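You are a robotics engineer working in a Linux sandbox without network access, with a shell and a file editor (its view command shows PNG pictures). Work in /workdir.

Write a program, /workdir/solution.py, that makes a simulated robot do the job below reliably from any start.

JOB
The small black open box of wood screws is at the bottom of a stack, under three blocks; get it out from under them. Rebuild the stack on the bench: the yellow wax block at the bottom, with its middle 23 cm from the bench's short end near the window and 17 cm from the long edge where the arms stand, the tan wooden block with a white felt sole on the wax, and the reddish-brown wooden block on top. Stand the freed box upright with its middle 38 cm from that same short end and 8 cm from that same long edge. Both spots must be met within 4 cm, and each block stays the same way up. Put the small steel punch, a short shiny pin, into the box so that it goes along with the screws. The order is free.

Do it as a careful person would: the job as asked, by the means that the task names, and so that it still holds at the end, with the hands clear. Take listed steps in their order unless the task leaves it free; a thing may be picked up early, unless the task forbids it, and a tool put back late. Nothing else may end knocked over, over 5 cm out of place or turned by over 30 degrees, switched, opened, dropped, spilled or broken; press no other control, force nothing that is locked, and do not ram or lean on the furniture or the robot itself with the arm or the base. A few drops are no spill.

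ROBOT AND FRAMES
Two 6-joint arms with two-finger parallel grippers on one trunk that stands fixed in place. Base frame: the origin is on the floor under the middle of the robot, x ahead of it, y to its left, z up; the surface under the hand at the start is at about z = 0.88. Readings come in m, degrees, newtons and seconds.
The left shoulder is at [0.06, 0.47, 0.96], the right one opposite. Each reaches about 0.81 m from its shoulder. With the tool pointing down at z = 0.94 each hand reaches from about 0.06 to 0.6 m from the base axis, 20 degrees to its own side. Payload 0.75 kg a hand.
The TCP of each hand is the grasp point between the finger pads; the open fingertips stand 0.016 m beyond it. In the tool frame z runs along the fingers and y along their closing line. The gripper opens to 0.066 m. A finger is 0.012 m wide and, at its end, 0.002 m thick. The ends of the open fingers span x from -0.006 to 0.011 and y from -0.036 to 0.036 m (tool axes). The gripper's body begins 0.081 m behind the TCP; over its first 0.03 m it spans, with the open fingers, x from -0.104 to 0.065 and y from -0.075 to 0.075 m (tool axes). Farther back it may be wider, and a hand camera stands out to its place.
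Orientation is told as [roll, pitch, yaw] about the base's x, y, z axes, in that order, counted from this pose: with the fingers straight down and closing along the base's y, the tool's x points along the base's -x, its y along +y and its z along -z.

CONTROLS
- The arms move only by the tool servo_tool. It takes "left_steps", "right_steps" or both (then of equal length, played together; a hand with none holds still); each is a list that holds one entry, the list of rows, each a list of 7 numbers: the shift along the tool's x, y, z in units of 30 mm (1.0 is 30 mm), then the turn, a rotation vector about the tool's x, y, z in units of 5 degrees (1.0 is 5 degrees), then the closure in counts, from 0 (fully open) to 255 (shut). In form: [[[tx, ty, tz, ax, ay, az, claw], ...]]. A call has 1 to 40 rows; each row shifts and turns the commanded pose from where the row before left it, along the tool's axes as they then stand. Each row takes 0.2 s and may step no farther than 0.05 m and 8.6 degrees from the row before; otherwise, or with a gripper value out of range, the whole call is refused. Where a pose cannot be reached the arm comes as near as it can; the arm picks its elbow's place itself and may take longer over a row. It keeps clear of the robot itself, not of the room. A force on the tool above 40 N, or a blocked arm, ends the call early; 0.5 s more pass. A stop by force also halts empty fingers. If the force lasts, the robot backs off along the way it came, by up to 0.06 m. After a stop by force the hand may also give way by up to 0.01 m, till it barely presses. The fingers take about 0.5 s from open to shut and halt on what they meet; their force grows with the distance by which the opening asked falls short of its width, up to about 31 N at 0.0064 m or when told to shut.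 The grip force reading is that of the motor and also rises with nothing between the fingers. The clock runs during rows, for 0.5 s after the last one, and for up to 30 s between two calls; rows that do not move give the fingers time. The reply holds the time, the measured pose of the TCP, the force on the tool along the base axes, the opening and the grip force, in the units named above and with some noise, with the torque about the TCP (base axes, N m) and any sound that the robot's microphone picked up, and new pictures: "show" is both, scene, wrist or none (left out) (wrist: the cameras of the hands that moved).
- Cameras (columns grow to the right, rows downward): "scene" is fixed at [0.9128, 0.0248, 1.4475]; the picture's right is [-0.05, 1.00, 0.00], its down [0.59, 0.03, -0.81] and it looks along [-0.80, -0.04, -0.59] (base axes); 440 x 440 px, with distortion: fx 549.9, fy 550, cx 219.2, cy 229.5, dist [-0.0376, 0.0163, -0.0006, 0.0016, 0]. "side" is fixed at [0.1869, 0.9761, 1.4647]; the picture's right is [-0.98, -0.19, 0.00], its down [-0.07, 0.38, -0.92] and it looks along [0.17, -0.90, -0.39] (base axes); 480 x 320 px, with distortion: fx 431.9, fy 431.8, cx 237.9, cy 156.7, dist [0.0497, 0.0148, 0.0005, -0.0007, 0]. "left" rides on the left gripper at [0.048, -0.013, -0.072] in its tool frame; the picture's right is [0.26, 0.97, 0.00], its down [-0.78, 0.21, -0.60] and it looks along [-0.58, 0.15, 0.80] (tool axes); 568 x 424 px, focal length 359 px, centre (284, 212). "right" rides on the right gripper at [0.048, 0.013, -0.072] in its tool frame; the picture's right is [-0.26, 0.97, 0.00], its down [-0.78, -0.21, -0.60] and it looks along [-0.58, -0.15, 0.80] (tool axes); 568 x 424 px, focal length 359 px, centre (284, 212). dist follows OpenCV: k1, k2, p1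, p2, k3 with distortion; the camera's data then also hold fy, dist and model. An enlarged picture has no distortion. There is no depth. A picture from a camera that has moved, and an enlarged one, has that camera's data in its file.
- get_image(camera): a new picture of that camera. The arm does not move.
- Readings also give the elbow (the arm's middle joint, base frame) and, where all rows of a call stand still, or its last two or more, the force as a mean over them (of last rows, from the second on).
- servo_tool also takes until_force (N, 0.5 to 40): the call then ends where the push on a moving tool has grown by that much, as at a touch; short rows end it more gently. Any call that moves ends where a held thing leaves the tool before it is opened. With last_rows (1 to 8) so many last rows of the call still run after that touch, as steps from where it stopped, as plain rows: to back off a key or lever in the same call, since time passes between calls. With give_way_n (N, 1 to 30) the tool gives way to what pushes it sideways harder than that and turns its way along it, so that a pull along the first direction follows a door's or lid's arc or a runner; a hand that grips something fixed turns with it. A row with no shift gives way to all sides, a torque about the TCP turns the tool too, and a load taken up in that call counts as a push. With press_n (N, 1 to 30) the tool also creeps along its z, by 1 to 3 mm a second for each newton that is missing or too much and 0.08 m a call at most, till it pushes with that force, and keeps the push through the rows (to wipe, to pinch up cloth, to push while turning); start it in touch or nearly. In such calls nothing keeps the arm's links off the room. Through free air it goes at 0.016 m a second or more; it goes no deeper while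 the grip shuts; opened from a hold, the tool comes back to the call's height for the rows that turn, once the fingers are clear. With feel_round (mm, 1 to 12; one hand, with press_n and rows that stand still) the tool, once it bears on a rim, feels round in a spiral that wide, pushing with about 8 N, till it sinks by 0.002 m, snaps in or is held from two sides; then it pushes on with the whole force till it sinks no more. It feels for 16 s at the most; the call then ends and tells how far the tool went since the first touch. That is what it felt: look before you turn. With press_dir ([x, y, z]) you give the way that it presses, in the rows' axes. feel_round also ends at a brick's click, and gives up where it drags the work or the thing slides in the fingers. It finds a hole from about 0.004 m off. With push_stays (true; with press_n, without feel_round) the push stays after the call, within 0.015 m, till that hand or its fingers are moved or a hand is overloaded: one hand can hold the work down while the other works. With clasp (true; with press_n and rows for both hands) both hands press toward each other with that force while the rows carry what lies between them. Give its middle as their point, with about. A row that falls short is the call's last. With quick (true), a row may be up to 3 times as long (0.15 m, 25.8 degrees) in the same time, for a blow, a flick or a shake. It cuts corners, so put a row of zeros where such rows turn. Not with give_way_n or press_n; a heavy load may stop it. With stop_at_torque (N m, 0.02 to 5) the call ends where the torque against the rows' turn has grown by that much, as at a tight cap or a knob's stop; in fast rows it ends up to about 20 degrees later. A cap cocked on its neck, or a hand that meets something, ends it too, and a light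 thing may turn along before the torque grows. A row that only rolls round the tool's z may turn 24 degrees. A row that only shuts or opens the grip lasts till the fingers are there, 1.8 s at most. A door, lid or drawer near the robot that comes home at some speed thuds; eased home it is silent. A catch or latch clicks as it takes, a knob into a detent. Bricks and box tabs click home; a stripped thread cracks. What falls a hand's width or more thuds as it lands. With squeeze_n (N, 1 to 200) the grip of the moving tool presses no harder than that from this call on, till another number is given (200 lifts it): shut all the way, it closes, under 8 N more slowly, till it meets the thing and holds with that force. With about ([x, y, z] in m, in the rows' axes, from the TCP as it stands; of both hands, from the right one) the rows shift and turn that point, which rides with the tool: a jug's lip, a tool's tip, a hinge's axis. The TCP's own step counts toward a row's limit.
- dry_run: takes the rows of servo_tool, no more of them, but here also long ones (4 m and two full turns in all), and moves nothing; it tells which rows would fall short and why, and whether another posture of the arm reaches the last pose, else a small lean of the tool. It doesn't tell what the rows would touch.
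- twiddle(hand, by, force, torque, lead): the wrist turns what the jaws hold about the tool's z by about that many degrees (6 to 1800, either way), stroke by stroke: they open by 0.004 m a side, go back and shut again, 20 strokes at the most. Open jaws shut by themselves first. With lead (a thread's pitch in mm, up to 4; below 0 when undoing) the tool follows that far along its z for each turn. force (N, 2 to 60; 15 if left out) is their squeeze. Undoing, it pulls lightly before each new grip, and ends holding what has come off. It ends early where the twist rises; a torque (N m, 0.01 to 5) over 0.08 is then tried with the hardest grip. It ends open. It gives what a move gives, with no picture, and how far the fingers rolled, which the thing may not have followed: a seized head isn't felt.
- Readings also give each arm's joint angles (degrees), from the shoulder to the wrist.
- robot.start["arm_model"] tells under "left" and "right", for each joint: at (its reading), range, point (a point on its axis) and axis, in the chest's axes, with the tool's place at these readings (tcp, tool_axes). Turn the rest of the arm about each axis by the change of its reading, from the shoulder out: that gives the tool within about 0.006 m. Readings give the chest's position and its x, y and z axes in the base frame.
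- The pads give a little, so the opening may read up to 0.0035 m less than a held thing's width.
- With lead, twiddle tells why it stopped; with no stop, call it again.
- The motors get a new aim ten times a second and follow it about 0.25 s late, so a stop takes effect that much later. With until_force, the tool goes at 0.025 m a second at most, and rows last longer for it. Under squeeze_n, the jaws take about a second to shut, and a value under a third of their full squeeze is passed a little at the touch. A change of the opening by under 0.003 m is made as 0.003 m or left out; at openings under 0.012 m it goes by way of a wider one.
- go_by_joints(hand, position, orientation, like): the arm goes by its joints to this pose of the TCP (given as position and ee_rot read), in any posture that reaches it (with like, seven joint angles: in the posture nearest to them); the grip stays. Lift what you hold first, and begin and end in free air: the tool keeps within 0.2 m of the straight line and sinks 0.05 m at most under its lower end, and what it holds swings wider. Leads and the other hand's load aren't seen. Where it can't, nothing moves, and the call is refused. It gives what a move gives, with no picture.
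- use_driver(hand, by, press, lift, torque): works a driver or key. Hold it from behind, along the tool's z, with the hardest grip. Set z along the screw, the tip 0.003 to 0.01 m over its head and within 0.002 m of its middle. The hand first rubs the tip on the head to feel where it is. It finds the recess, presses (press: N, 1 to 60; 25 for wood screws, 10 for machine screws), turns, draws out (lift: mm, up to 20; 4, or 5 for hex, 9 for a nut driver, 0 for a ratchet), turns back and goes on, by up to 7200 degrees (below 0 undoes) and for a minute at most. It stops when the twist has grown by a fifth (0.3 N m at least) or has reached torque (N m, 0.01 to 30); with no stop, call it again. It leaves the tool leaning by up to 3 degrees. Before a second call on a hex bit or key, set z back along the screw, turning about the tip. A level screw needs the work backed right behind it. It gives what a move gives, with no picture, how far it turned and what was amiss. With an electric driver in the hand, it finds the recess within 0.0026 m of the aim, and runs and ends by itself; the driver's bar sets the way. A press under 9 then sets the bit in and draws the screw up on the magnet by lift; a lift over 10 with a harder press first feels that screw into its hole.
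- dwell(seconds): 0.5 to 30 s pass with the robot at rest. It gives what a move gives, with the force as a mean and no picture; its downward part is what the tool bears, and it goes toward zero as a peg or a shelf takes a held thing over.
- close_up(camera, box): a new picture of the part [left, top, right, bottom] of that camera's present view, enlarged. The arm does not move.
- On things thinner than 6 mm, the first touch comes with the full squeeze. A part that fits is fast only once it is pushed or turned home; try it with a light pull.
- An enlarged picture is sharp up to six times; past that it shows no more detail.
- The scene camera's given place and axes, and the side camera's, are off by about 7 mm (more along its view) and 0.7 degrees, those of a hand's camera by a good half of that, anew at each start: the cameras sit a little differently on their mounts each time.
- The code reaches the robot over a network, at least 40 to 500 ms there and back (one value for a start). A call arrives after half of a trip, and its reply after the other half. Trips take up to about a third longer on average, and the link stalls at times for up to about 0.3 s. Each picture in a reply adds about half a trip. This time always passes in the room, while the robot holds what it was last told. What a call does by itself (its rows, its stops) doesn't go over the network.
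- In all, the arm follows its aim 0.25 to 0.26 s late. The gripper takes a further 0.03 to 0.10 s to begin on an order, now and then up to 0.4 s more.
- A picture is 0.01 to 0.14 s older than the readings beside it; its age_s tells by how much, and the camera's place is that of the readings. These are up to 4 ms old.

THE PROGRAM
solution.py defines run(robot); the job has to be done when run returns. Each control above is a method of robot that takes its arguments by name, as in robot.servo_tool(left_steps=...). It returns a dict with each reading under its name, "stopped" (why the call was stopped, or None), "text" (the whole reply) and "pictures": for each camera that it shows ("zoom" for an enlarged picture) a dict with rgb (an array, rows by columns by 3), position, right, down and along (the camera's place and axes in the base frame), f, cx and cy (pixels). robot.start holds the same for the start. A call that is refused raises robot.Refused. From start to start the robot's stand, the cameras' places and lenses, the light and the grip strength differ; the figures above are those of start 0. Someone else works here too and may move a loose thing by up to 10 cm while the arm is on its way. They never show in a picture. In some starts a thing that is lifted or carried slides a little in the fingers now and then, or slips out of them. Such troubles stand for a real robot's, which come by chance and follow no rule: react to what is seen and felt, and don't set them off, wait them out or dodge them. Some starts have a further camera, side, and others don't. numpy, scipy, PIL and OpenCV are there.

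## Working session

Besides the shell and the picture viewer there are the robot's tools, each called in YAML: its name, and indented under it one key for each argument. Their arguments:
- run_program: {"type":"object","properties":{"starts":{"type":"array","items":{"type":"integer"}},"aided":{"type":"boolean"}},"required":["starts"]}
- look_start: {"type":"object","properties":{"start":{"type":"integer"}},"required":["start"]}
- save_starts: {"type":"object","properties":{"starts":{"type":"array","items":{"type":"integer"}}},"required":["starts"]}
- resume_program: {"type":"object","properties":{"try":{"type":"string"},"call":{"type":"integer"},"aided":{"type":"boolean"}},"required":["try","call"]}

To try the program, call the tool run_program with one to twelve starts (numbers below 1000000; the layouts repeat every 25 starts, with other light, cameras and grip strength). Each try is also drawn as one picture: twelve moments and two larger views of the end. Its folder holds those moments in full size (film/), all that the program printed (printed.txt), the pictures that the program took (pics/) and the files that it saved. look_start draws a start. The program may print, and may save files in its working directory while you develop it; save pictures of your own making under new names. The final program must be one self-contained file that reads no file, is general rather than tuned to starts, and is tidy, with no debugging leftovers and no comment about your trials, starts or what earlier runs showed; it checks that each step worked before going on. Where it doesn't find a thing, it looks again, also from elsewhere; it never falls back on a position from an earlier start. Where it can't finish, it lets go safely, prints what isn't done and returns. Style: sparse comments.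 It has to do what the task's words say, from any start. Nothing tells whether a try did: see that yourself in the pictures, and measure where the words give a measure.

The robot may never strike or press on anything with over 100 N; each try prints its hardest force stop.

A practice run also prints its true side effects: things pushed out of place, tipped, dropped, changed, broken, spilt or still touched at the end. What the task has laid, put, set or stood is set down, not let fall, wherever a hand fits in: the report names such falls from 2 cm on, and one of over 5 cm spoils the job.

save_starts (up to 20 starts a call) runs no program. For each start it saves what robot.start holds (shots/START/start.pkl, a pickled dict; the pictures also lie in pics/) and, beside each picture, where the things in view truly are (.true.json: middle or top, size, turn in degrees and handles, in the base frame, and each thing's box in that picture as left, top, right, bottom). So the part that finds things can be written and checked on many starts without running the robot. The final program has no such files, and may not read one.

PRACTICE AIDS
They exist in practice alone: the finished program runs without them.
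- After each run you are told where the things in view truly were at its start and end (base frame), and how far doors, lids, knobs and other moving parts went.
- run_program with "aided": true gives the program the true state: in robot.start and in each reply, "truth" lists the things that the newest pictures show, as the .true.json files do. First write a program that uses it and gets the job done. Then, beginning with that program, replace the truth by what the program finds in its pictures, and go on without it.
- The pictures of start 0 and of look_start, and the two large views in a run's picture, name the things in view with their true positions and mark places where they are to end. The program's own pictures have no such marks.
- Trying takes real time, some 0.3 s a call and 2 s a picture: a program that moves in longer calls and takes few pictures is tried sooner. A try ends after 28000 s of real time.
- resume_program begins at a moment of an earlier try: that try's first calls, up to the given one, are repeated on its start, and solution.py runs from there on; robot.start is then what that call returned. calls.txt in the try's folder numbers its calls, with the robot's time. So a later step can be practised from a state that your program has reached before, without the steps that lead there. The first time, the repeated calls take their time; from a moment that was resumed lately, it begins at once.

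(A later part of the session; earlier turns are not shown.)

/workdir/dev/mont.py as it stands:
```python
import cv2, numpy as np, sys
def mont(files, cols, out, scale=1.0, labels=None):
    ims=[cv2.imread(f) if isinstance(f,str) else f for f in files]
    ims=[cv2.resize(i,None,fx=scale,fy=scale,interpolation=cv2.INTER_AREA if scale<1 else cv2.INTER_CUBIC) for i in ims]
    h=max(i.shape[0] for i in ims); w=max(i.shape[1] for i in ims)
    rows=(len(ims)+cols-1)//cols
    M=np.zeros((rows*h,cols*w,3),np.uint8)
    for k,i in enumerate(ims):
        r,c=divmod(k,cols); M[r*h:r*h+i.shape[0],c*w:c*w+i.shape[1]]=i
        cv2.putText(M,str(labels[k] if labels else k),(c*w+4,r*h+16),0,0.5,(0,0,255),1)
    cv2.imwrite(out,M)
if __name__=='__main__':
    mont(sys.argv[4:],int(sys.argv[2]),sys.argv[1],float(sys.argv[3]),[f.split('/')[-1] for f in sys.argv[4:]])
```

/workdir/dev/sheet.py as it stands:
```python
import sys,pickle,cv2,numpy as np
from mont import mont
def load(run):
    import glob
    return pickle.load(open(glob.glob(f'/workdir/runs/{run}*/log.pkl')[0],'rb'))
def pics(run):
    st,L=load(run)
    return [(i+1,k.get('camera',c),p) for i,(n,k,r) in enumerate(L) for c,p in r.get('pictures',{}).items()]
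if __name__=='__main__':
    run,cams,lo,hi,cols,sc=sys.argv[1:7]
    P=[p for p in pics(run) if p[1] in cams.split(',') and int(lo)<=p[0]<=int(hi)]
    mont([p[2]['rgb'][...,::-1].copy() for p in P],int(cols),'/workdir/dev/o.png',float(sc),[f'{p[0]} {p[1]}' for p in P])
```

run_program:
  starts: [0,2,3,4,5,6,7,8]
  aided: true

```text
start 0: the program ran to its end; ended at 203 s after 126 calls; force stops 0; side effects: screw box is still touched; picture: runs/006_start0/film.png
truly, at the start (base frame, m): beeswax block middle [0.48, 0.03, 0.985], turned -90.0 degrees; assembly end top [0.625, 0.295, 0.88], turned -90.0 degrees; waxing block middle [0.48, 0.03, 0.961], turned -90.0 degrees; cherry block middle [0.48, 0.03, 0.94], turned -90.0 degrees; box of wood screws middle [0.48, 0.03, 0.906], turned 0.0 degrees; centre punch middle [0.404, 0.15, 0.885], turned -90.0 degrees; near stile middle [0.59, 0.008, 0.885], turned 180.0 degrees
truly, at the end (base frame, m): beeswax block middle [0.45, -0.112, 0.892], turned -90.0 degrees; assembly end top [0.625, 0.295, 0.88], turned -90.0 degrees; waxing block middle [0.45, -0.114, 0.916], turned -91.0 degrees; cherry block middle [0.449, -0.115, 0.936], turned -90.0 degrees; box of wood screws middle [0.292, 0.207, 1.108], turned -6.0 degrees; centre punch middle [0.294, 0.207, 1.09], turned -97.0 degrees; near stile middle [0.59, 0.008, 0.885], turned 180.0 degrees
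] 0.0553 17.9 [17.1, 10.9, -1.2]
waxing block [0.45, -0.115, 0.946] yaw -91.0 tilt 1
snap 54 waxing block left [ 446.3 -123.9  991.3] 0.066 0.0 [-2.3, 0.7, -9.4]
waxing block [0.45, -0.114, 0.916] yaw -91.0 tilt 0
snap 57 cherry block view [ 477.9    8.8 1016.7] 0.066 0.1 [-25.6, -22.4, -9.6]
cherry block [0.48, 0.03, 0.94] yaw -90.0 tilt 0
snap 62 cherry block pre [479.2  19.4 988.1] 0.066 0.1 [-11.4, -9.8, -9.2]
snap 66 cherry block lifted [478.   22.7 968.2] 0.044 18.1 [-4.4, -2.7, -10.6]
cherry block [0.48, 0.027, 0.957] yaw -89.0 tilt 1
snap 70 cherry block over [ 443.9 -119.8  977.5] 0.044 17.6 [17.6, 10.8, -1.5]
cherry block [0.447, -0.115, 0.966] yaw -90.0 tilt 1
snap 74 cherry block left [ 446.1 -125.4 1011.6] 0.066 0.0 [-2.9, -0.8, -9.5]
cherry block [0.449, -0.115, 0.936] yaw -90.0 tilt 0
snap 77 lhigh [ 400.1  151.1 1058.6] 0.066 0.1 [1.5, -0.1, 6.9]
centre punch [0.404, 0.15, 0.885] yaw -90.0 tilt 86
snap 79 fingers [398.2 199.6 962.3] 0.066 0.0 [7.8, -9.1, 0.9]
snap 81 fingers [398.4 199.7 961.9] 0.05 0.0 [8.3, -9.5, 0.8]
snap 83 fingers [398.3 200.  961.9] 0.0299 0.0 [4.3, -6.7, -2.0]
snap 86 boxview [450.7  72.1 992.6] 0.066 0.1 [-10.8, 17.6, -4.3]
snap 88 boxpre [475.4  61.6 962.3] 0.066 0.1 [-12.4, 14.2, -2.1]
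snap 94 boxclosed [476.   63.5 924.2] 0.0027 31.0 [-9.7, 12.5, 0.6]
snap 96 boxlift [473.1  64.  935.2] 0.0027 31.5 [-5.1, 9.0, -11.7]
box of wood screws [0.476, 0.043, 0.915] yaw -2.0 tilt 4
snap 98 boxover [348.1  69.7 929.3] 0.0027 31.3 [9.6, -17.6, -8.6]
box of wood screws [0.353, 0.051, 0.909] yaw -1.0 tilt 5
snap 104 boxleft [348.5  67.7 984.1] 0.066 0.1 [1.0, -0.9, -8.1]
box of wood screws [0.355, 0.048, 0.906] yaw -2.0 tilt 0
{'name': 'centre punch', 'centre': [0.404, 0.15, 0.885], 'size': [0.014, 0.013, 0.053], 'yaw': -90.0, 'tilt': 86, 'foot_top_z': [0.876, 0.894]}
snap 106 punchview [404.6 150.4 988.4] 0.066 0.1 [-12.0, 11.2, -5.5]
snap 108 punchpre [404.3 150.2 920.6] 0.066 0.0 [2.8, -1.8, 6.2]
[ 0.2 -0.1 -0.3] [4.6, -3.4, 16.8]
snap 113 punchlift [404.1 148.2 971.3] 0.0048 18.8 [-0.3, -1.0, -8.7]
centre punch [0.403, 0.155, 0.959] yaw -93.0 tilt 85
0.92 [354.1  48.6 918.7] [0.4, -2.1, 6.7]
0.91 [353.9  47.4 909.8] [1.1, -3.9, 6.9]
0.905 [353.8  46.3 906.8] [1.7, -4.0, 8.1]
0.9 [354.2  45.7 900.7] [-0.4, -4.2, 7.8]
0.895 [354.5  45.5 899.7] [5.0, -10.9, 15.7]
0.89 [354.8  45.2 899.7] [2.0, -7.1, 18.7]
snap 125 punchleft [354.5  47.8 971.7] 0.0122 0.1 [7.8, -15.6, -5.7]
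centre punch [0.355, 0.055, 0.96] yaw -96.0 tilt 84

start 2: the program ran to its end; ended at 166 s after 127 calls; force stops 0; side effects: screw box is still touched; picture: runs/006_start2/film.png
truly, at the start (base frame, m): beeswax block middle [0.43, -0.02, 0.985], turned -90.0 degrees; assembly end top [0.575, 0.245, 0.88], turned -90.0 degrees; waxing block middle [0.43, -0.02, 0.961], turned -90.0 degrees; cherry block middle [0.43, -0.02, 0.94], turned -90.0 degrees; box of wood screws middle [0.43, -0.02, 0.906], turned 0.0 degrees; centre punch middle [0.354, 0.1, 0.885], turned -90.0 degrees; near stile middle [0.54, -0.042, 0.885], turned 180.0 degrees
truly, at the end (base frame, m): beeswax block middle [0.398, -0.167, 0.892], turned -91.0 degrees; assembly end top [0.575, 0.245, 0.88], turned -90.0 degrees; waxing block middle [0.398, -0.165, 0.916], turned -91.0 degrees; cherry block middle [0.397, -0.166, 0.936], turned -92.0 degrees; box of wood screws middle [0.298, 0.203, 1.106], turned -1.0 degrees; centre punch middle [0.299, 0.201, 1.087], turned -92.0 degrees; near stile middle [0.54, -0.042, 0.885], turned 180.0 degrees; back panel insert middle [0.605, 0.365, 0.9], turned -1.0 degrees; back panel insert middle [0.621, 0.353, 0.903], turned 2.0 degrees; drying sticker middle [0.535, 0.465, 0.889], turned -90.0 degrees; grooved top rail middle [0.695, -0.251, 0.885], turned 180.0 degrees
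1] 0.0554 18.3 [2.3, 0.8, 4.3]
waxing block [0.399, -0.167, 0.945] yaw -90.0 tilt 1
snap 50 waxing block left [ 395.1 -171.4  983.6] 0.066 0.0 [0.9, 1.8, -8.8]
waxing block [0.398, -0.165, 0.916] yaw -91.0 tilt 0
snap 53 cherry block view [ 426.9  -39.1 1015.2] 0.066 0.0 [-13.5, -12.8, -4.8]
cherry block [0.43, -0.02, 0.94] yaw -90.0 tilt 0
snap 58 cherry block pre [431.5 -30.  987.7] 0.066 0.0 [18.3, 12.9, -0.2]
snap 65 cherry block lifted [429.8 -27.2 973.6] 0.044 18.7 [1.0, 1.7, -9.5]
cherry block [0.431, -0.023, 0.958] yaw -92.0 tilt 0
snap 69 cherry block over [ 394.  -171.9  975.9] 0.044 18.6 [13.5, 9.7, -2.7]
cherry block [0.395, -0.168, 0.96] yaw -92.0 tilt 1
snap 73 cherry block left [ 394.9 -175.5 1009.4] 0.066 0.1 [1.7, 1.6, -9.6]
cherry block [0.397, -0.166, 0.936] yaw -92.0 tilt 0
snap 76 lhigh [ 349.8  100.3 1059.2] 0.066 0.0 [1.9, -2.5, 7.4]
centre punch [0.354, 0.1, 0.885] yaw -90.0 tilt 86
snap 78 fingers [347.4 150.5 963.1] 0.066 0.0 [8.5, -14.7, 0.6]
snap 80 fingers [347.5 151.5 962.8] 0.05 0.0 [7.2, -11.2, -2.0]
snap 82 fingers [347.4 151.7 962.9] 0.03 0.1 [5.3, -8.5, -2.7]
snap 85 boxview [400.2  21.9 991.6] 0.066 0.0 [-11.8, 22.4, -6.3]
snap 87 boxpre [425.2  13.4 960.9] 0.066 0.0 [-12.8, 21.5, -3.4]
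snap 92 boxclosed [425.4  13.8 923.6] 0.0027 33.2 [-3.2, 5.3, 0.5]
snap 94 boxlift [423.8  13.6 937.1] 0.0027 33.5 [-7.6, 12.9, -12.4]
box of wood screws [0.428, -0.019, 0.919] yaw -2.0 tilt 2
snap 96 boxover [298.4  20.7 931. ] 0.0027 33.3 [8.0, -23.3, -7.9]
box of wood screws [0.302, -0.011, 0.911] yaw -2.0 tilt 4
snap 102 boxleft [298.7  16.4 987. ] 0.0657 0.1 [0.8, -3.3, -6.3]
box of wood screws [0.304, -0.015, 0.906] yaw -3.0 tilt 0
{'name': 'centre punch', 'centre': [0.354, 0.1, 0.885], 'size': [0.014, 0.013, 0.053], 'yaw': -90.0, 'tilt': 86, 'foot_top_z': [0.876, 0.894]}
snap 104 punchview [356.  101.4 988.6] 0.0657 0.1 [-2.3, 2.0, -8.9]
snap 109 punchpre [354.9 100.4 920.3] 0.0657 0.1 [-3.3, 5.4, 2.1]
[ 0.4 -2.4 -0.9] [3.2, -4.4, 12.8]
snap 114 punchlift [353.3  97.8 969.3] 0.0047 20.5 [-1.3, 2.0, -10.1]
centre punch [0.353, 0.097, 0.958] yaw -93.0 tilt 85
0.92 [303.8 -17.6 918.5] [1.6, -5.5, 6.0]
0.91 [305.2 -18.  914.7] [5.2, -14.7, 3.4]
0.905 [305.3 -16.9 903.5] [1.1, -6.1, 6.0]
0.9 [304.5 -16.3 899.7] [9.2, -24.2, 1.1]
0.895 [304.8 -16.6 898.8] [-4.1, 11.0, 6.2]
0.89 [304.9 -16.8 898.7] [-1.6, -0.6, 14.6]
snap 126 punchleft [306.3 -16.3 972.8] 0.0119 0.0 [1.9, -3.5, -10.5]
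centre punch [0.306, -0.018, 0.961] yaw -92.0 tilt 85

start 3: the program ran to its end; ended at 171 s after 133 calls; force stops 0; side effects: screw box is still touched; picture: runs/006_start3/film.png
truly, at the start (base frame, m): beeswax block middle [0.48, 0.03, 0.985], turned -90.0 degrees; assembly end top [0.625, 0.295, 0.88], turned -90.0 degrees; waxing block middle [0.48, 0.03, 0.961], turned -90.0 degrees; cherry block middle [0.48, 0.03, 0.94], turned -90.0 degrees; box of wood screws middle [0.48, 0.03, 0.906], turned 0.0 degrees; centre punch middle [0.404, 0.15, 0.885], turned -90.0 degrees; near stile middle [0.59, 0.008, 0.885], turned 180.0 degrees
truly, at the end (base frame, m): beeswax block middle [0.448, -0.111, 0.892], turned -91.0 degrees; assembly end top [0.625, 0.295, 0.88], turned -90.0 degrees; waxing block middle [0.448, -0.108, 0.916], turned -90.0 degrees; cherry block middle [0.448, -0.112, 0.936], turned -90.0 degrees; box of wood screws middle [0.29, 0.211, 1.107], turned 1.0 degrees; centre punch middle [0.294, 0.213, 1.089], turned -87.0 degrees; near stile middle [0.59, 0.008, 0.885], turned 180.0 degrees
8] 0.0558 19.4 [16.3, 10.7, -2.4]
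waxing block [0.447, -0.108, 0.949] yaw -91.0 tilt 2
snap 58 waxing block left [ 445.7 -124.6  986.6] 0.0658 0.1 [-0.4, 1.0, -9.5]
waxing block [0.448, -0.108, 0.916] yaw -91.0 tilt 0
snap 61 cherry block view [ 478.2    9.9 1021.5] 0.0658 0.1 [-22.9, -21.1, -8.7]
cherry block [0.48, 0.03, 0.94] yaw -90.0 tilt 0
snap 66 cherry block pre [478.6  19.6 983.4] 0.0658 0.0 [4.4, 3.8, -5.9]
snap 71 cherry block lifted [478.1  21.3 970.5] 0.0446 18.0 [-0.7, -0.6, -8.9]
cherry block [0.48, 0.026, 0.964] yaw -90.0 tilt 0
snap 75 cherry block over [ 444.3 -119.2  975.6] 0.0446 18.1 [16.5, 10.0, -1.6]
cherry block [0.447, -0.111, 0.971] yaw -90.0 tilt 1
snap 79 cherry block left [ 445.5 -125.6 1010. ] 0.0656 0.1 [-1.2, 0.7, -8.3]
cherry block [0.448, -0.112, 0.936] yaw -90.0 tilt 0
snap 82 lhigh [ 399.9  151.2 1058.6] 0.066 0.1 [1.7, 0.2, 6.6]
centre punch [0.404, 0.15, 0.885] yaw -90.0 tilt 86
snap 84 fingers [399.  199.5 962.9] 0.066 0.1 [9.6, -9.3, 1.0]
snap 86 fingers [399.7 200.4 963.1] 0.05 0.1 [8.2, -6.4, -0.7]
snap 88 fingers [398.9 200.6 962.3] 0.03 0.2 [6.6, -8.9, -0.1]
snap 91 boxview [448.9  70.  992.5] 0.066 0.1 [-10.8, 18.1, -4.6]
snap 93 boxpre [475.4  63.  963.1] 0.066 0.1 [-12.8, 15.5, -1.7]
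snap 100 boxclosed [473.4  62.1 920.1] 0.0052 33.0 [4.1, -5.4, 0.4]
snap 102 boxlift [473.   65.7 930.3] 0.0052 33.1 [-1.2, 1.3, -13.9]
box of wood screws [0.478, 0.046, 0.916] yaw 5.0 tilt 1
snap 104 boxover [349.   70.1 935.3] 0.005 33.5 [8.5, -20.0, -7.9]
box of wood screws [0.356, 0.052, 0.921] yaw 6.0 tilt 1
snap 110 boxleft [349.6  67.9 986.1] 0.066 0.0 [4.8, -11.5, -2.7]
box of wood screws [0.358, 0.052, 0.906] yaw 6.0 tilt 0
{'name': 'centre punch', 'centre': [0.404, 0.15, 0.885], 'size': [0.014, 0.013, 0.053], 'yaw': -90.0, 'tilt': 86, 'foot_top_z': [0.876, 0.894]}
snap 112 punchview [404.2 151.  986.6] 0.066 0.0 [-12.4, 11.4, -5.0]
snap 115 punchpre [403.6 149.6 921.2] 0.066 0.1 [13.4, -13.0, -0.4]
[-0.6 -0.8  0.3] [2.6, -4.4, 15.8]
snap 120 punchlift [404.6 149.9 971.9] 0.0048 20.9 [1.0, -1.1, -9.1]
centre punch [0.402, 0.158, 0.96] yaw -84.0 tilt 85
0.92 [358.3  51.4 918.9] [1.9, -3.2, 6.3]
0.91 [358.3  49.7 913.4] [3.8, -8.8, 9.8]
0.905 [358.9  49.  910.5] [0.3, -2.6, 8.5]
0.9 [359.3  49.3 906. ] [2.0, -6.6, 6.0]
0.895 [359.1  50.  900.3] [3.3, -8.8, 14.9]
0.89 [359.1  49.7 900.3] [4.2, -8.2, 19.7]
snap 132 punchleft [358.5  52.3 975.3] 0.0124 0.0 [3.1, -4.8, -9.8]
centre punch [0.359, 0.064, 0.963] yaw -86.0 tilt 84

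start 4: the program ran to its end; ended at 207 s after 129 calls; force stops 0; side effects: screw box is still touched; picture: runs/006_start4/film.png
truly, at the start (base frame, m): beeswax block middle [0.43, 0.03, 0.985], turned -90.0 degrees; assembly end top [0.575, 0.295, 0.88], turned -90.0 degrees; waxing block middle [0.43, 0.03, 0.961], turned -90.0 degrees; cherry block middle [0.43, 0.03, 0.94], turned -90.0 degrees; box of wood screws middle [0.43, 0.03, 0.906], turned 0.0 degrees; centre punch middle [0.354, 0.15, 0.885], turned -90.0 degrees; near stile middle [0.54, 0.008, 0.885], turned 180.0 degrees; back panel insert middle [0.605, 0.415, 0.9], turned -1.0 degrees; back panel insert middle [0.621, 0.403, 0.903], turned 2.0 degrees
truly, at the end (base frame, m): beeswax block middle [0.391, -0.118, 0.892], turned -87.0 degrees; assembly end top [0.575, 0.295, 0.88], turned -90.0 degrees; waxing block middle [0.391, -0.117, 0.916], turned -88.0 degrees; cherry block middle [0.392, -0.117, 0.936], turned -89.0 degrees; box of wood screws middle [0.295, 0.204, 1.109], turned 0.0 degrees; centre punch middle [0.298, 0.207, 1.091], turned -90.0 degrees; near stile middle [0.54, 0.008, 0.885], turned 180.0 degrees; back panel insert middle [0.605, 0.415, 0.9], turned -1.0 degrees; back panel insert middle [0.621, 0.403, 0.903], turned 2.0 degrees; grooved top rail middle [0.695, -0.201, 0.885], turned 180.0 degrees; drying sticker middle [0.535, 0.515, 0.889], turned -90.0 degrees; bench brush middle [0.7, -0.295, 0.919], turned 0.0 degrees
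056 18.5 [15.8, 11.3, -1.1]
waxing block [0.391, -0.116, 0.942] yaw -88.0 tilt 1
snap 57 waxing block left [ 396.6 -125.4  984.7] 0.0659 0.0 [-1.8, 0.8, -9.6]
waxing block [0.391, -0.117, 0.916] yaw -88.0 tilt 0
snap 60 cherry block view [ 433.7   10.6 1018.4] 0.0659 0.1 [-20.5, -19.5, -7.5]
cherry block [0.43, 0.03, 0.94] yaw -90.0 tilt 0
snap 63 cherry block pre [434.2  20.4 985.4] 0.0659 0.1 [4.7, 4.2, 6.4]
snap 70 cherry block lifted [433.9  23.  966.8] 0.0448 18.2 [6.0, 6.8, -6.3]
cherry block [0.429, 0.029, 0.955] yaw -90.0 tilt 0
snap 74 cherry block over [ 395.7 -118.7  975.8] 0.0448 19.0 [14.4, 11.9, -1.4]
cherry block [0.392, -0.116, 0.962] yaw -89.0 tilt 1
snap 78 cherry block left [ 395.6 -127.2 1007.1] 0.0657 0.1 [-1.5, -0.4, -9.3]
cherry block [0.392, -0.117, 0.936] yaw -89.0 tilt 0
snap 81 lhigh [ 350.2  151.6 1058.9] 0.0659 0.1 [1.1, 0.3, 6.8]
centre punch [0.354, 0.15, 0.885] yaw -90.0 tilt 86
snap 83 fingers [350.  200.8 964.2] 0.0659 0.0 [7.3, -11.4, 0.4]
snap 85 fingers [350.1 201.7 964.2] 0.05 0.1 [8.2, -9.6, -0.9]
snap 87 fingers [349.5 201.4 964. ] 0.03 0.0 [1.7, -3.9, -5.6]
snap 90 boxview [400.2  69.6 992.7] 0.0659 0.0 [-8.9, 15.7, -4.7]
snap 92 boxpre [424.4  63.3 962.8] 0.0659 0.1 [-10.5, 14.0, -2.3]
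snap 96 boxclosed [424.3  62.9 923.7] 0.0027 32.9 [-0.4, -0.5, 6.3]
snap 98 boxlift [422.5  65.  934.4] 0.0027 33.4 [-2.2, 4.7, -12.1]
box of wood screws [0.428, 0.036, 0.915] yaw 1.0 tilt 3
snap 100 boxover [298.8  70.5 935.4] 0.0027 33.0 [7.4, -18.2, -7.6]
box of wood screws [0.305, 0.043, 0.915] yaw 1.0 tilt 3
snap 106 boxleft [300.1  66.  989.2] 0.0657 0.1 [-0.2, 0.3, -8.1]
box of wood screws [0.307, 0.038, 0.906] yaw 0.0 tilt 0
{'name': 'centre punch', 'centre': [0.354, 0.15, 0.885], 'size': [0.014, 0.013, 0.053], 'yaw': -90.0, 'tilt': 86, 'foot_top_z': [0.876, 0.894]}
snap 108 punchview [354.1 148.6 987.7] 0.0657 0.0 [-0.5, -0.6, -8.8]
snap 111 punchpre [353.8 150.4 921.6] 0.0657 0.1 [10.7, -13.1, -1.1]
[-0.6 -0.3  0.2] [-1.2, 0.0, 10.6]
snap 116 punchlift [352.9 152.3 970.7] 0.0047 20.1 [1.3, 0.3, -8.6]
centre punch [0.353, 0.155, 0.959] yaw -89.0 tilt 85
0.92 [307.8  39.  919.9] [1.8, -4.3, 4.6]
0.91 [306.1  38.7 910.7] [1.7, -3.6, 4.7]
0.905 [306.1  38.6 906.1] [0.9, -3.6, 5.5]
0.9 [306.1  39.3 900.2] [-1.6, 1.2, 5.9]
0.895 [306.9  37.5 900.1] [2.1, -4.6, 12.3]
0.89 [307.   36.8 900.1] [-0.1, -4.3, 17.3]
snap 128 punchleft [304.6  38.2 970. ] 0.0118 0.1 [1.4, -3.7, -12.4]
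centre punch [0.306, 0.042, 0.958] yaw -90.0 tilt 83

start 5: the program ran to its end; ended at 207 s after 130 calls; force stops 1, the hardest at 40 N; side effects: screw box is still touched; picture: runs/006_start5/film.png
truly, at the start (base frame, m): beeswax block middle [0.48, -0.02, 0.985], turned -90.0 degrees; assembly end top [0.625, 0.245, 0.88], turned -90.0 degrees; waxing block middle [0.48, -0.02, 0.961], turned -90.0 degrees; cherry block middle [0.48, -0.02, 0.94], turned -90.0 degrees; box of wood screws middle [0.48, -0.02, 0.906], turned 0.0 degrees; centre punch middle [0.404, 0.1, 0.885], turned -90.0 degrees; near stile middle [0.59, -0.042, 0.885], turned 180.0 degrees
truly, at the end (base frame, m): beeswax block middle [0.446, -0.16, 0.892], turned -91.0 degrees; assembly end top [0.625, 0.245, 0.88], turned -90.0 degrees; waxing block middle [0.448, -0.162, 0.916], turned -90.0 degrees; cherry block middle [0.445, -0.162, 0.936], turned -90.0 degrees; box of wood screws middle [0.348, 0.006, 0.949], turned -5.0 degrees; centre punch middle [0.477, 0.045, 0.885], turned 145.0 degrees; near stile middle [0.59, -0.042, 0.885], turned 180.0 degrees; middle stile middle [0.745, -0.038, 0.885], turned -180.0 degrees; grooved bottom rail middle [0.745, 0.161, 0.885], turned -180.0 degrees
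 0.1 [-7.3, -3.7, -8.3]
snap 69 cherry block lifted [478.9 -28.2 971.9] 0.0442 19.2 [2.0, 2.7, -7.0]
cherry block [0.48, -0.024, 0.96] yaw -90.0 tilt 0
snap 73 cherry block over [ 445.7 -170.7  976.2] 0.0442 18.5 [16.5, 9.6, -1.2]
cherry block [0.447, -0.164, 0.966] yaw -90.0 tilt 1
snap 77 cherry block left [ 444.6 -174.3 1010.3] 0.066 0.1 [-2.2, -0.1, -9.3]
cherry block [0.445, -0.162, 0.936] yaw -90.0 tilt 0
snap 80 lhigh [ 398.3  103.2 1053.2] 0.066 0.0 [-7.8, 10.5, -3.7]
centre punch [0.404, 0.1, 0.885] yaw -90.0 tilt 86
snap 82 fingers [398.7 147.5 960.6] 0.066 0.1 [10.2, -14.2, 0.5]
snap 84 fingers [399.  148.4 960. ] 0.05 0.2 [10.5, -13.9, -0.5]
snap 86 fingers [398.8 148.9 959.9] 0.0299 0.0 [9.1, -12.4, -0.3]
snap 89 boxview [448.8  19.4 990.7] 0.066 0.1 [-14.1, 24.7, -7.4]
snap 91 boxpre [475.4  12.1 962.2] 0.066 0.2 [-17.2, 24.2, -4.6]
snap 98 boxclosed [475.2  12.3 924.5] 0.0027 33.3 [7.8, -11.6, -0.1]
snap 100 boxlift [472.5  13.5 940.3] 0.0027 33.0 [-7.5, 11.8, -13.4]
box of wood screws [0.476, -0.015, 0.921] yaw -3.0 tilt 3
snap 102 boxover [348.1  20.1 933. ] 0.0027 32.8 [8.5, -17.6, -8.4]
box of wood screws [0.352, -0.007, 0.913] yaw -2.0 tilt 4
snap 108 boxleft [348.1  16.6 992. ] 0.0658 0.1 [3.0, -6.9, -3.6]
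box of wood screws [0.354, -0.01, 0.906] yaw -3.0 tilt 0
{'name': 'centre punch', 'centre': [0.404, 0.1, 0.885], 'size': [0.014, 0.013, 0.053], 'yaw': -90.0, 'tilt': 86, 'foot_top_z': [0.876, 0.894]}
snap 110 punchview [404.7 100.7 989.8] 0.0658 0.0 [-11.2, 12.7, -4.9]
snap 113 punchpre [404.1 100.3 921.6] 0.0658 0.0 [-11.3, 15.5, -2.6]
[ 0.3 -0.3 -1. ] [4.3, -6.7, 15.5]
snap 118 punchlift [403.8 100.4 973.2] 0.0 1.4 [-0.8, 1.2, -9.4]
centre punch [0.477, 0.045, 0.885] yaw 145.0 tilt 86
0.92 [355.4  -9.1 920.5] [2.1, -6.1, 6.3]
0.91 [353.9  -9.2 909.1] [3.9, -7.3, 5.6]
0.905 [353.4  -9.4 904.1] [-3.3, 3.9, 2.5]
0.9 [354.   -9.2 900.3] [-10.5, 19.8, -1.3]
0.895 [354.8 -10.  898.8] [3.1, -6.8, 11.5]
0.89 [354.8 -10.  898.7] [6.8, -12.5, 18.4]
snap 129 punchleft [352.6  -9.6 969.7] 0.0119 0.1 [-2.9, 7.5, -5.1]
centre punch [0.477, 0.045, 0.885] yaw 145.0 tilt 86
   [130 t=206.3] stopped in row 3 (left hand): the force on the tool passed its limit at 40 N (the readings are from after the stop); the commanded pose is now the measured one ['stops so far: 1, the hardest at 40 N', 'stopped in row 3 (left hand): the force on the tool passed its limit at 40 N (the readings are from after the stop); the commanded pose is now the measured one']

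start 6: the program ran to its end; ended at 185 s after 122 calls; force stops 0; side effects: none; picture: runs/006_start6/film.png
truly, at the start (base frame, m): beeswax block middle [0.48, 0.03, 0.985], turned -90.0 degrees; assembly end top [0.625, 0.295, 0.88], turned -90.0 degrees; waxing block middle [0.48, 0.03, 0.961], turned -90.0 degrees; cherry block middle [0.48, 0.03, 0.94], turned -90.0 degrees; box of wood screws middle [0.48, 0.03, 0.906], turned 0.0 degrees; centre punch middle [0.404, 0.15, 0.885], turned -90.0 degrees; near stile middle [0.59, 0.008, 0.885], turned 180.0 degrees
truly, at the end (base frame, m): beeswax block middle [0.447, -0.115, 0.892], turned -91.0 degrees; assembly end top [0.625, 0.295, 0.88], turned -90.0 degrees; waxing block middle [0.448, -0.119, 0.916], turned -90.0 degrees; cherry block middle [0.449, -0.115, 0.936], turned -91.0 degrees; box of wood screws middle [0.354, 0.041, 0.906], turned 2.0 degrees; centre punch middle [0.373, 0.066, 0.888], turned 92.0 degrees; near stile middle [0.59, 0.008, 0.885], turned 180.0 degrees
 54 cherry block view [ 480.6    9.  1018.4] 0.066 0.1 [-24.5, -21.5, -9.0]
cherry block [0.48, 0.03, 0.94] yaw -90.0 tilt 0
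snap 58 cherry block pre [480.1  19.7 985.5] 0.066 0.0 [-5.8, -5.0, -7.7]
snap 62 cherry block lifted [480.9  22.  966.9] 0.0442 17.2 [-2.0, -1.5, -8.2]
cherry block [0.481, 0.028, 0.959] yaw -90.0 tilt 0
snap 66 cherry block over [ 443.3 -119.7  975.9] 0.0442 17.4 [16.5, 10.5, -1.0]
cherry block [0.445, -0.114, 0.968] yaw -90.0 tilt 1
snap 70 cherry block left [ 447.  -127.3 1007.9] 0.066 0.0 [-2.4, -0.4, -8.9]
cherry block [0.449, -0.115, 0.936] yaw -91.0 tilt 0
snap 73 lhigh [ 399.9  150.8 1058.8] 0.066 0.0 [1.4, -1.0, 6.7]
centre punch [0.404, 0.15, 0.885] yaw -90.0 tilt 86
snap 75 fingers [399.1 199.4 961.9] 0.066 0.0 [10.3, -10.4, 0.3]
snap 77 fingers [399.  200.2 961.4] 0.05 0.1 [8.5, -9.2, -1.4]
snap 79 fingers [399.1 200.7 961.5] 0.03 0.0 [7.6, -7.6, -2.5]
snap 82 boxview [449.1  71.5 992. ] 0.066 0.1 [-12.2, 18.3, -4.3]
snap 84 boxpre [475.5  62.8 962. ] 0.066 0.1 [-13.6, 17.2, -3.0]
snap 91 boxclosed [473.5  62.6 921. ] 0.0052 33.0 [-2.1, 1.7, 0.0]
snap 93 boxlift [472.9  64.3 933.5] 0.005 33.0 [-1.0, 0.3, -12.1]
box of wood screws [0.479, 0.036, 0.918] yaw 2.0 tilt 1
snap 95 boxover [349.2  70.2 933.5] 0.005 32.9 [10.2, -20.5, -7.9]
box of wood screws [0.356, 0.043, 0.918] yaw 2.0 tilt 1
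snap 101 boxleft [349.8  67.  986.3] 0.066 0.1 [2.9, -9.8, -4.5]
box of wood screws [0.357, 0.04, 0.906] yaw 2.0 tilt 0
{'name': 'centre punch', 'centre': [0.404, 0.15, 0.885], 'size': [0.014, 0.013, 0.053], 'yaw': -90.0, 'tilt': 86, 'foot_top_z': [0.876, 0.894]}
snap 103 punchview [404.1 150.1 986. ] 0.066 0.0 [-12.6, 12.9, -5.0]
snap 105 punchpre [405.2 149.5 921.8] 0.066 0.0 [1.7, -2.4, 6.6]
[ 1.4 -0.2 -0.1] [0.9, 0.5, 10.5]
snap 110 punchlift [403.4 150.8 972.3] 0.0047 20.2 [0.5, -0.1, -9.5]
centre punch [0.402, 0.153, 0.961] yaw -74.0 tilt 85
   [111 t=157.6] stopped in row 8 (left hand): the held thing left the tool; the commanded pose is now the measured one ['stopped in row 8 (left hand): the held thing left the tool; the commanded pose is now the measured one']
0.92 [358.4  38.5 930.8] [-0.5, -0.9, 5.8]
0.91 [358.4  38.1 921.6] [0.6, -0.7, 4.4]
0.905 [358.6  37.8 915.5] [-1.7, 3.8, 3.7]
0.9 [358.7  37.6 910.7] [-1.2, 1.6, 3.2]
0.895 [359.   37.1 907.4] [-0.4, 0.3, 4.6]
0.89 [359.   36.1 903.7] [0.0, -0.8, 7.9]
snap 121 punchleft [357.9  38.  993.3] 0.0658 0.0 [7.7, -14.1, -0.2]
centre punch [0.373, 0.066, 0.888] yaw 92.0 tilt 86

start 7: the program ran to its end; ended at 170 s after 125 calls; force stops 0; side effects: screw box is still touched; picture: runs/006_start7/film.png
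truly, at the start (base frame, m): beeswax block middle [0.43, 0.03, 0.985], turned -90.0 degrees; assembly end top [0.575, 0.295, 0.88], turned -90.0 degrees; waxing block middle [0.43, 0.03, 0.961], turned -90.0 degrees; cherry block middle [0.43, 0.03, 0.94], turned -90.0 degrees; box of wood screws middle [0.43, 0.03, 0.906], turned 0.0 degrees; centre punch middle [0.354, 0.15, 0.885], turned -90.0 degrees; near stile middle [0.54, 0.008, 0.885], turned 180.0 degrees
truly, at the end (base frame, m): beeswax block middle [0.394, -0.117, 0.892], turned -90.0 degrees; assembly end top [0.575, 0.295, 0.88], turned -90.0 degrees; waxing block middle [0.393, -0.117, 0.916], turned -90.0 degrees; cherry block middle [0.392, -0.117, 0.936], turned -90.0 degrees; box of wood screws middle [0.297, 0.204, 1.11], turned 0.0 degrees; centre punch middle [0.298, 0.207, 1.092], turned -90.0 degrees; near stile middle [0.54, 0.008, 0.885], turned 180.0 degrees; back panel insert middle [0.621, 0.403, 0.903], turned 2.0 degrees; grooved top rail middle [0.695, -0.201, 0.885], turned 180.0 degrees; bench brush middle [0.7, -0.295, 0.919], turned 0.0 degrees; grooved bottom rail middle [0.695, 0.211, 0.885], turned -180.0 degrees
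951.7] 0.0555 18.4 [15.3, 9.2, -1.2]
waxing block [0.394, -0.117, 0.944] yaw -90.0 tilt 0
snap 55 waxing block left [ 393.8 -124.6  985.7] 0.0654 0.2 [-1.3, 0.7, -9.0]
waxing block [0.393, -0.117, 0.916] yaw -90.0 tilt 0
snap 58 cherry block view [ 432.     8.3 1022.5] 0.0654 0.0 [-18.0, -18.0, -6.3]
cherry block [0.43, 0.03, 0.94] yaw -90.0 tilt 0
snap 60 cherry block pre [431.2  20.  985.1] 0.0654 0.1 [4.6, 3.5, 6.3]
snap 64 cherry block lifted [431.9  22.5 961.1] 0.044 18.6 [-2.7, -0.7, -9.2]
cherry block [0.43, 0.028, 0.95] yaw -90.0 tilt 1
snap 68 cherry block over [ 394.9 -119.5  978.5] 0.044 17.6 [13.9, 10.3, -2.2]
cherry block [0.393, -0.115, 0.968] yaw -90.0 tilt 0
snap 72 cherry block left [ 394.4 -127.  1009.5] 0.066 0.0 [-0.8, -0.6, -9.5]
cherry block [0.392, -0.117, 0.936] yaw -90.0 tilt 0
snap 75 lhigh [ 350.1  150.9 1059.5] 0.066 0.1 [1.4, -0.5, 6.9]
centre punch [0.354, 0.15, 0.885] yaw -90.0 tilt 86
snap 77 fingers [348.  200.6 963.6] 0.066 0.0 [9.4, -13.6, 0.8]
snap 79 fingers [348.4 200.5 963.6] 0.0499 0.1 [5.2, -7.9, -5.0]
snap 81 fingers [348.4 200.7 963.6] 0.0301 0.0 [6.6, -8.8, -2.7]
snap 84 boxview [400.1  70.2 993.2] 0.066 0.0 [-8.2, 18.0, -5.2]
snap 86 boxpre [423.1  62.4 963. ] 0.066 0.0 [-11.9, 16.3, -0.9]
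snap 93 boxclosed [424.9  61.3 925.6] 0.0028 32.0 [2.9, -4.2, 0.4]
snap 95 boxlift [422.1  65.3 930.7] 0.0028 32.5 [2.0, -3.6, -14.4]
box of wood screws [0.427, 0.037, 0.91] yaw 1.0 tilt 4
snap 97 boxover [298.5  69.7 937.3] 0.0028 31.8 [8.0, -20.2, -9.1]
box of wood screws [0.306, 0.041, 0.917] yaw 0.0 tilt 4
snap 103 boxleft [299.4  69.2 992.8] 0.0657 0.1 [0.4, 2.1, -8.1]
box of wood screws [0.307, 0.038, 0.906] yaw 0.0 tilt 0
{'name': 'centre punch', 'centre': [0.354, 0.15, 0.885], 'size': [0.014, 0.013, 0.053], 'yaw': -90.0, 'tilt': 86, 'foot_top_z': [0.876, 0.894]}
snap 105 punchview [352.8 149.6 985. ] 0.0657 0.1 [-7.0, 6.9, -5.2]
snap 108 punchpre [354.  150.2 922.3] 0.0657 0.1 [2.1, -0.8, 6.3]
[ 1.   0.1 -0.2] [-2.0, -0.4, 15.8]
snap 113 punchlift [353.1 149.4 973.2] 0.0047 20.0 [-1.2, -1.0, -10.2]
centre punch [0.352, 0.153, 0.962] yaw -90.0 tilt 85
0.92 [306.3  36.9 919.8] [1.7, -2.9, 6.3]
0.91 [307.2  36.5 909.6] [0.3, -3.1, 6.0]
0.905 [307.1  36.9 904.4] [0.9, -3.3, 6.6]
0.9 [307.2  36.9 900.4] [1.4, -4.3, 7.0]
0.895 [307.6  36.4 898.8] [-4.9, 8.2, 7.7]
0.89 [307.7  36.3 898.7] [1.5, -8.9, 19.8]
snap 124 punchleft [307.2  37.7 971.1] 0.0115 0.1 [6.2, -12.6, -8.0]
centre punch [0.307, 0.042, 0.96] yaw -90.0 tilt 84

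start 8: the program ran to its end; ended at 227 s after 131 calls; force stops 0; side effects: screw box is still touched; picture: runs/006_start8/film.png
truly, at the start (base frame, m): beeswax block middle [0.43, -0.02, 0.985], turned -90.0 degrees; assembly end top [0.575, 0.245, 0.88], turned -90.0 degrees; waxing block middle [0.43, -0.02, 0.961], turned -90.0 degrees; cherry block middle [0.43, -0.02, 0.94], turned -90.0 degrees; box of wood screws middle [0.43, -0.02, 0.906], turned 0.0 degrees; centre punch middle [0.354, 0.1, 0.885], turned -90.0 degrees; near stile middle [0.54, -0.042, 0.885], turned 180.0 degrees
truly, at the end (base frame, m): beeswax block middle [0.397, -0.166, 0.892], turned -91.0 degrees; assembly end top [0.575, 0.245, 0.88], turned -90.0 degrees; waxing block middle [0.396, -0.166, 0.916], turned -91.0 degrees; cherry block middle [0.396, -0.164, 0.936], turned -91.0 degrees; box of wood screws middle [0.289, 0.213, 1.106], turned 0.0 degrees; centre punch middle [0.294, 0.217, 1.088], turned -89.0 degrees; near stile middle [0.54, -0.042, 0.885], turned 180.0 degrees; back panel insert middle [0.605, 0.365, 0.9], turned -1.0 degrees; back panel insert middle [0.621, 0.353, 0.903], turned 2.0 degrees; drying sticker middle [0.535, 0.465, 0.889], turned -90.0 degrees; grooved top rail middle [0.695, -0.251, 0.885], turned 180.0 degrees
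 18.6 [6.6, 4.3, 2.5]
waxing block [0.4, -0.166, 0.943] yaw -90.0 tilt 0
snap 57 waxing block left [ 396.3 -175.1  990.7] 0.0659 0.0 [-1.4, 0.4, -9.5]
waxing block [0.396, -0.166, 0.916] yaw -91.0 tilt 0
snap 60 cherry block view [ 428.2  -41.  1017.9] 0.0659 0.1 [-16.0, -13.2, -4.7]
cherry block [0.43, -0.02, 0.94] yaw -90.0 tilt 0
snap 64 cherry block pre [430.1 -29.5 986.6] 0.0659 0.0 [-14.1, -13.0, -3.4]
snap 69 cherry block lifted [431.  -28.7 967. ] 0.0441 18.7 [-1.6, -0.9, -8.8]
cherry block [0.431, -0.023, 0.957] yaw -90.0 tilt 0
snap 73 cherry block over [ 396.9 -170.   975.6] 0.0441 19.0 [13.5, 9.3, -2.4]
cherry block [0.397, -0.165, 0.966] yaw -91.0 tilt 1
snap 77 cherry block left [ 393.8 -175.9 1006.1] 0.0659 0.0 [-1.8, 0.4, -9.4]
cherry block [0.396, -0.164, 0.936] yaw -91.0 tilt 0
snap 80 lhigh [ 350.2  101.  1057.5] 0.0659 0.0 [3.1, -3.7, 8.4]
centre punch [0.354, 0.1, 0.885] yaw -90.0 tilt 86
snap 82 fingers [349.2 149.5 963.3] 0.0659 0.1 [8.7, -14.5, 0.8]
snap 84 fingers [349.3 150.2 963.3] 0.05 0.1 [4.8, -10.7, -0.3]
snap 86 fingers [349.5 150.6 963.5] 0.03 0.1 [6.2, -10.1, -0.7]
snap 89 boxview [398.5  19.9 991.8] 0.0659 0.2 [-11.1, 23.1, -6.9]
snap 91 boxpre [422.7   9.9 960.8] 0.0659 0.1 [-13.3, 21.7, -3.4]
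snap 97 boxclosed [423.7  12.8 922.9] 0.0053 32.5 [-8.0, 11.3, 1.7]
snap 99 boxlift [423.9  17.6 935.3] 0.005 33.2 [-6.5, 12.8, -11.9]
box of wood screws [0.43, 0.001, 0.918] yaw 5.0 tilt 1
snap 101 boxover [300.   22.  931.1] 0.005 33.2 [7.7, -22.8, -8.2]
box of wood screws [0.309, 0.008, 0.913] yaw 6.0 tilt 3
snap 107 boxleft [301.5  22.7 981.2] 0.0659 0.0 [-0.9, -1.1, -7.2]
box of wood screws [0.31, 0.006, 0.906] yaw 6.0 tilt 0
{'name': 'centre punch', 'centre': [0.354, 0.1, 0.885], 'size': [0.014, 0.013, 0.053], 'yaw': -90.0, 'tilt': 86, 'foot_top_z': [0.876, 0.894]}
snap 109 punchview [353.8 101.7 986.2] 0.0659 0.1 [0.1, -2.2, -7.5]
snap 113 punchpre [354.   99.4 922.5] 0.0659 0.1 [10.7, -16.0, 0.5]
[ 1.3 -0.1  0.2] [4.9, -6.7, 15.8]
snap 118 punchlift [354.  102.  970.2] 0.0046 20.5 [-2.2, 2.8, -10.0]
centre punch [0.352, 0.114, 0.958] yaw -86.0 tilt 84
0.92 [309.5   4.6 919.9] [4.7, -11.3, 10.0]
0.91 [310.8   3.2 915.6] [0.0, -3.3, 9.4]
0.905 [311.2   3.3 910.6] [1.1, -7.9, 10.6]
0.9 [310.5   5.3 901.3] [1.7, -6.2, 7.3]
0.895 [310.4   4.3 900.2] [2.2, -5.2, 11.5]
0.89 [310.6   4.3 900.1] [0.0, -8.1, 18.0]
snap 130 punchleft [312.2   6.2 972.8] 0.0126 0.1 [5.6, -14.4, -7.3]
centre punch [0.313, 0.023, 0.96] yaw -88.0 tilt 84
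```

```bash
cd /workdir/dev; grep -l "left the tool" ../runs/006*/printed.txt; cat > tags.py <<'E'
import re,glob,pickle,functools
from sheet import load
@functools.lru_cache(2)
def _l(run): return load(run)
def tagged(run):
    """tag -> list of (picture, reply)"""
    st,L=_l(run); out=[]
    for l in open(glob.glob(f'/workdir/runs/{run}*/printed.txt')[0]):
        m=re.match(r'snap (\d+) ([a-z0-9 ]+?) \[',l)
        if m:
            i=int(m[1])-1
            while L[i][1].get('camera') not in('left','right'): i-=1
            c=L[i][1]['camera']; out.append((m[2],c,L[i][2]['pictures'][c],L[i][2]))
    return out
RUNS=['006_start%d'%s for s in(0,2,3,4,5,6,7,8)]
E
python3 -c "
from tags import *; from mont import mont
ims=[];lab=[]
for r in RUNS:
    for t,c,p,_ in tagged(r):
        if t in('corner','survey','waxing block view','waxing block left','boxview','punchview'): ims.append(p['rgb'][...,::-1].copy()); lab.append(r[-1]+' '+t)
mont(ims,6,'o.png',0.5,lab)
F=[p['rgb'][...,::-1].copy() for t,c,p,_ in tagged(RUNS[2]) if t=='fingers']
import numpy as np
mont([np.uint8(255*(f/255)**0.6) for f in F],3,'o2.png',1)
"
```

```text
../runs/006_start6/printed.txt
```

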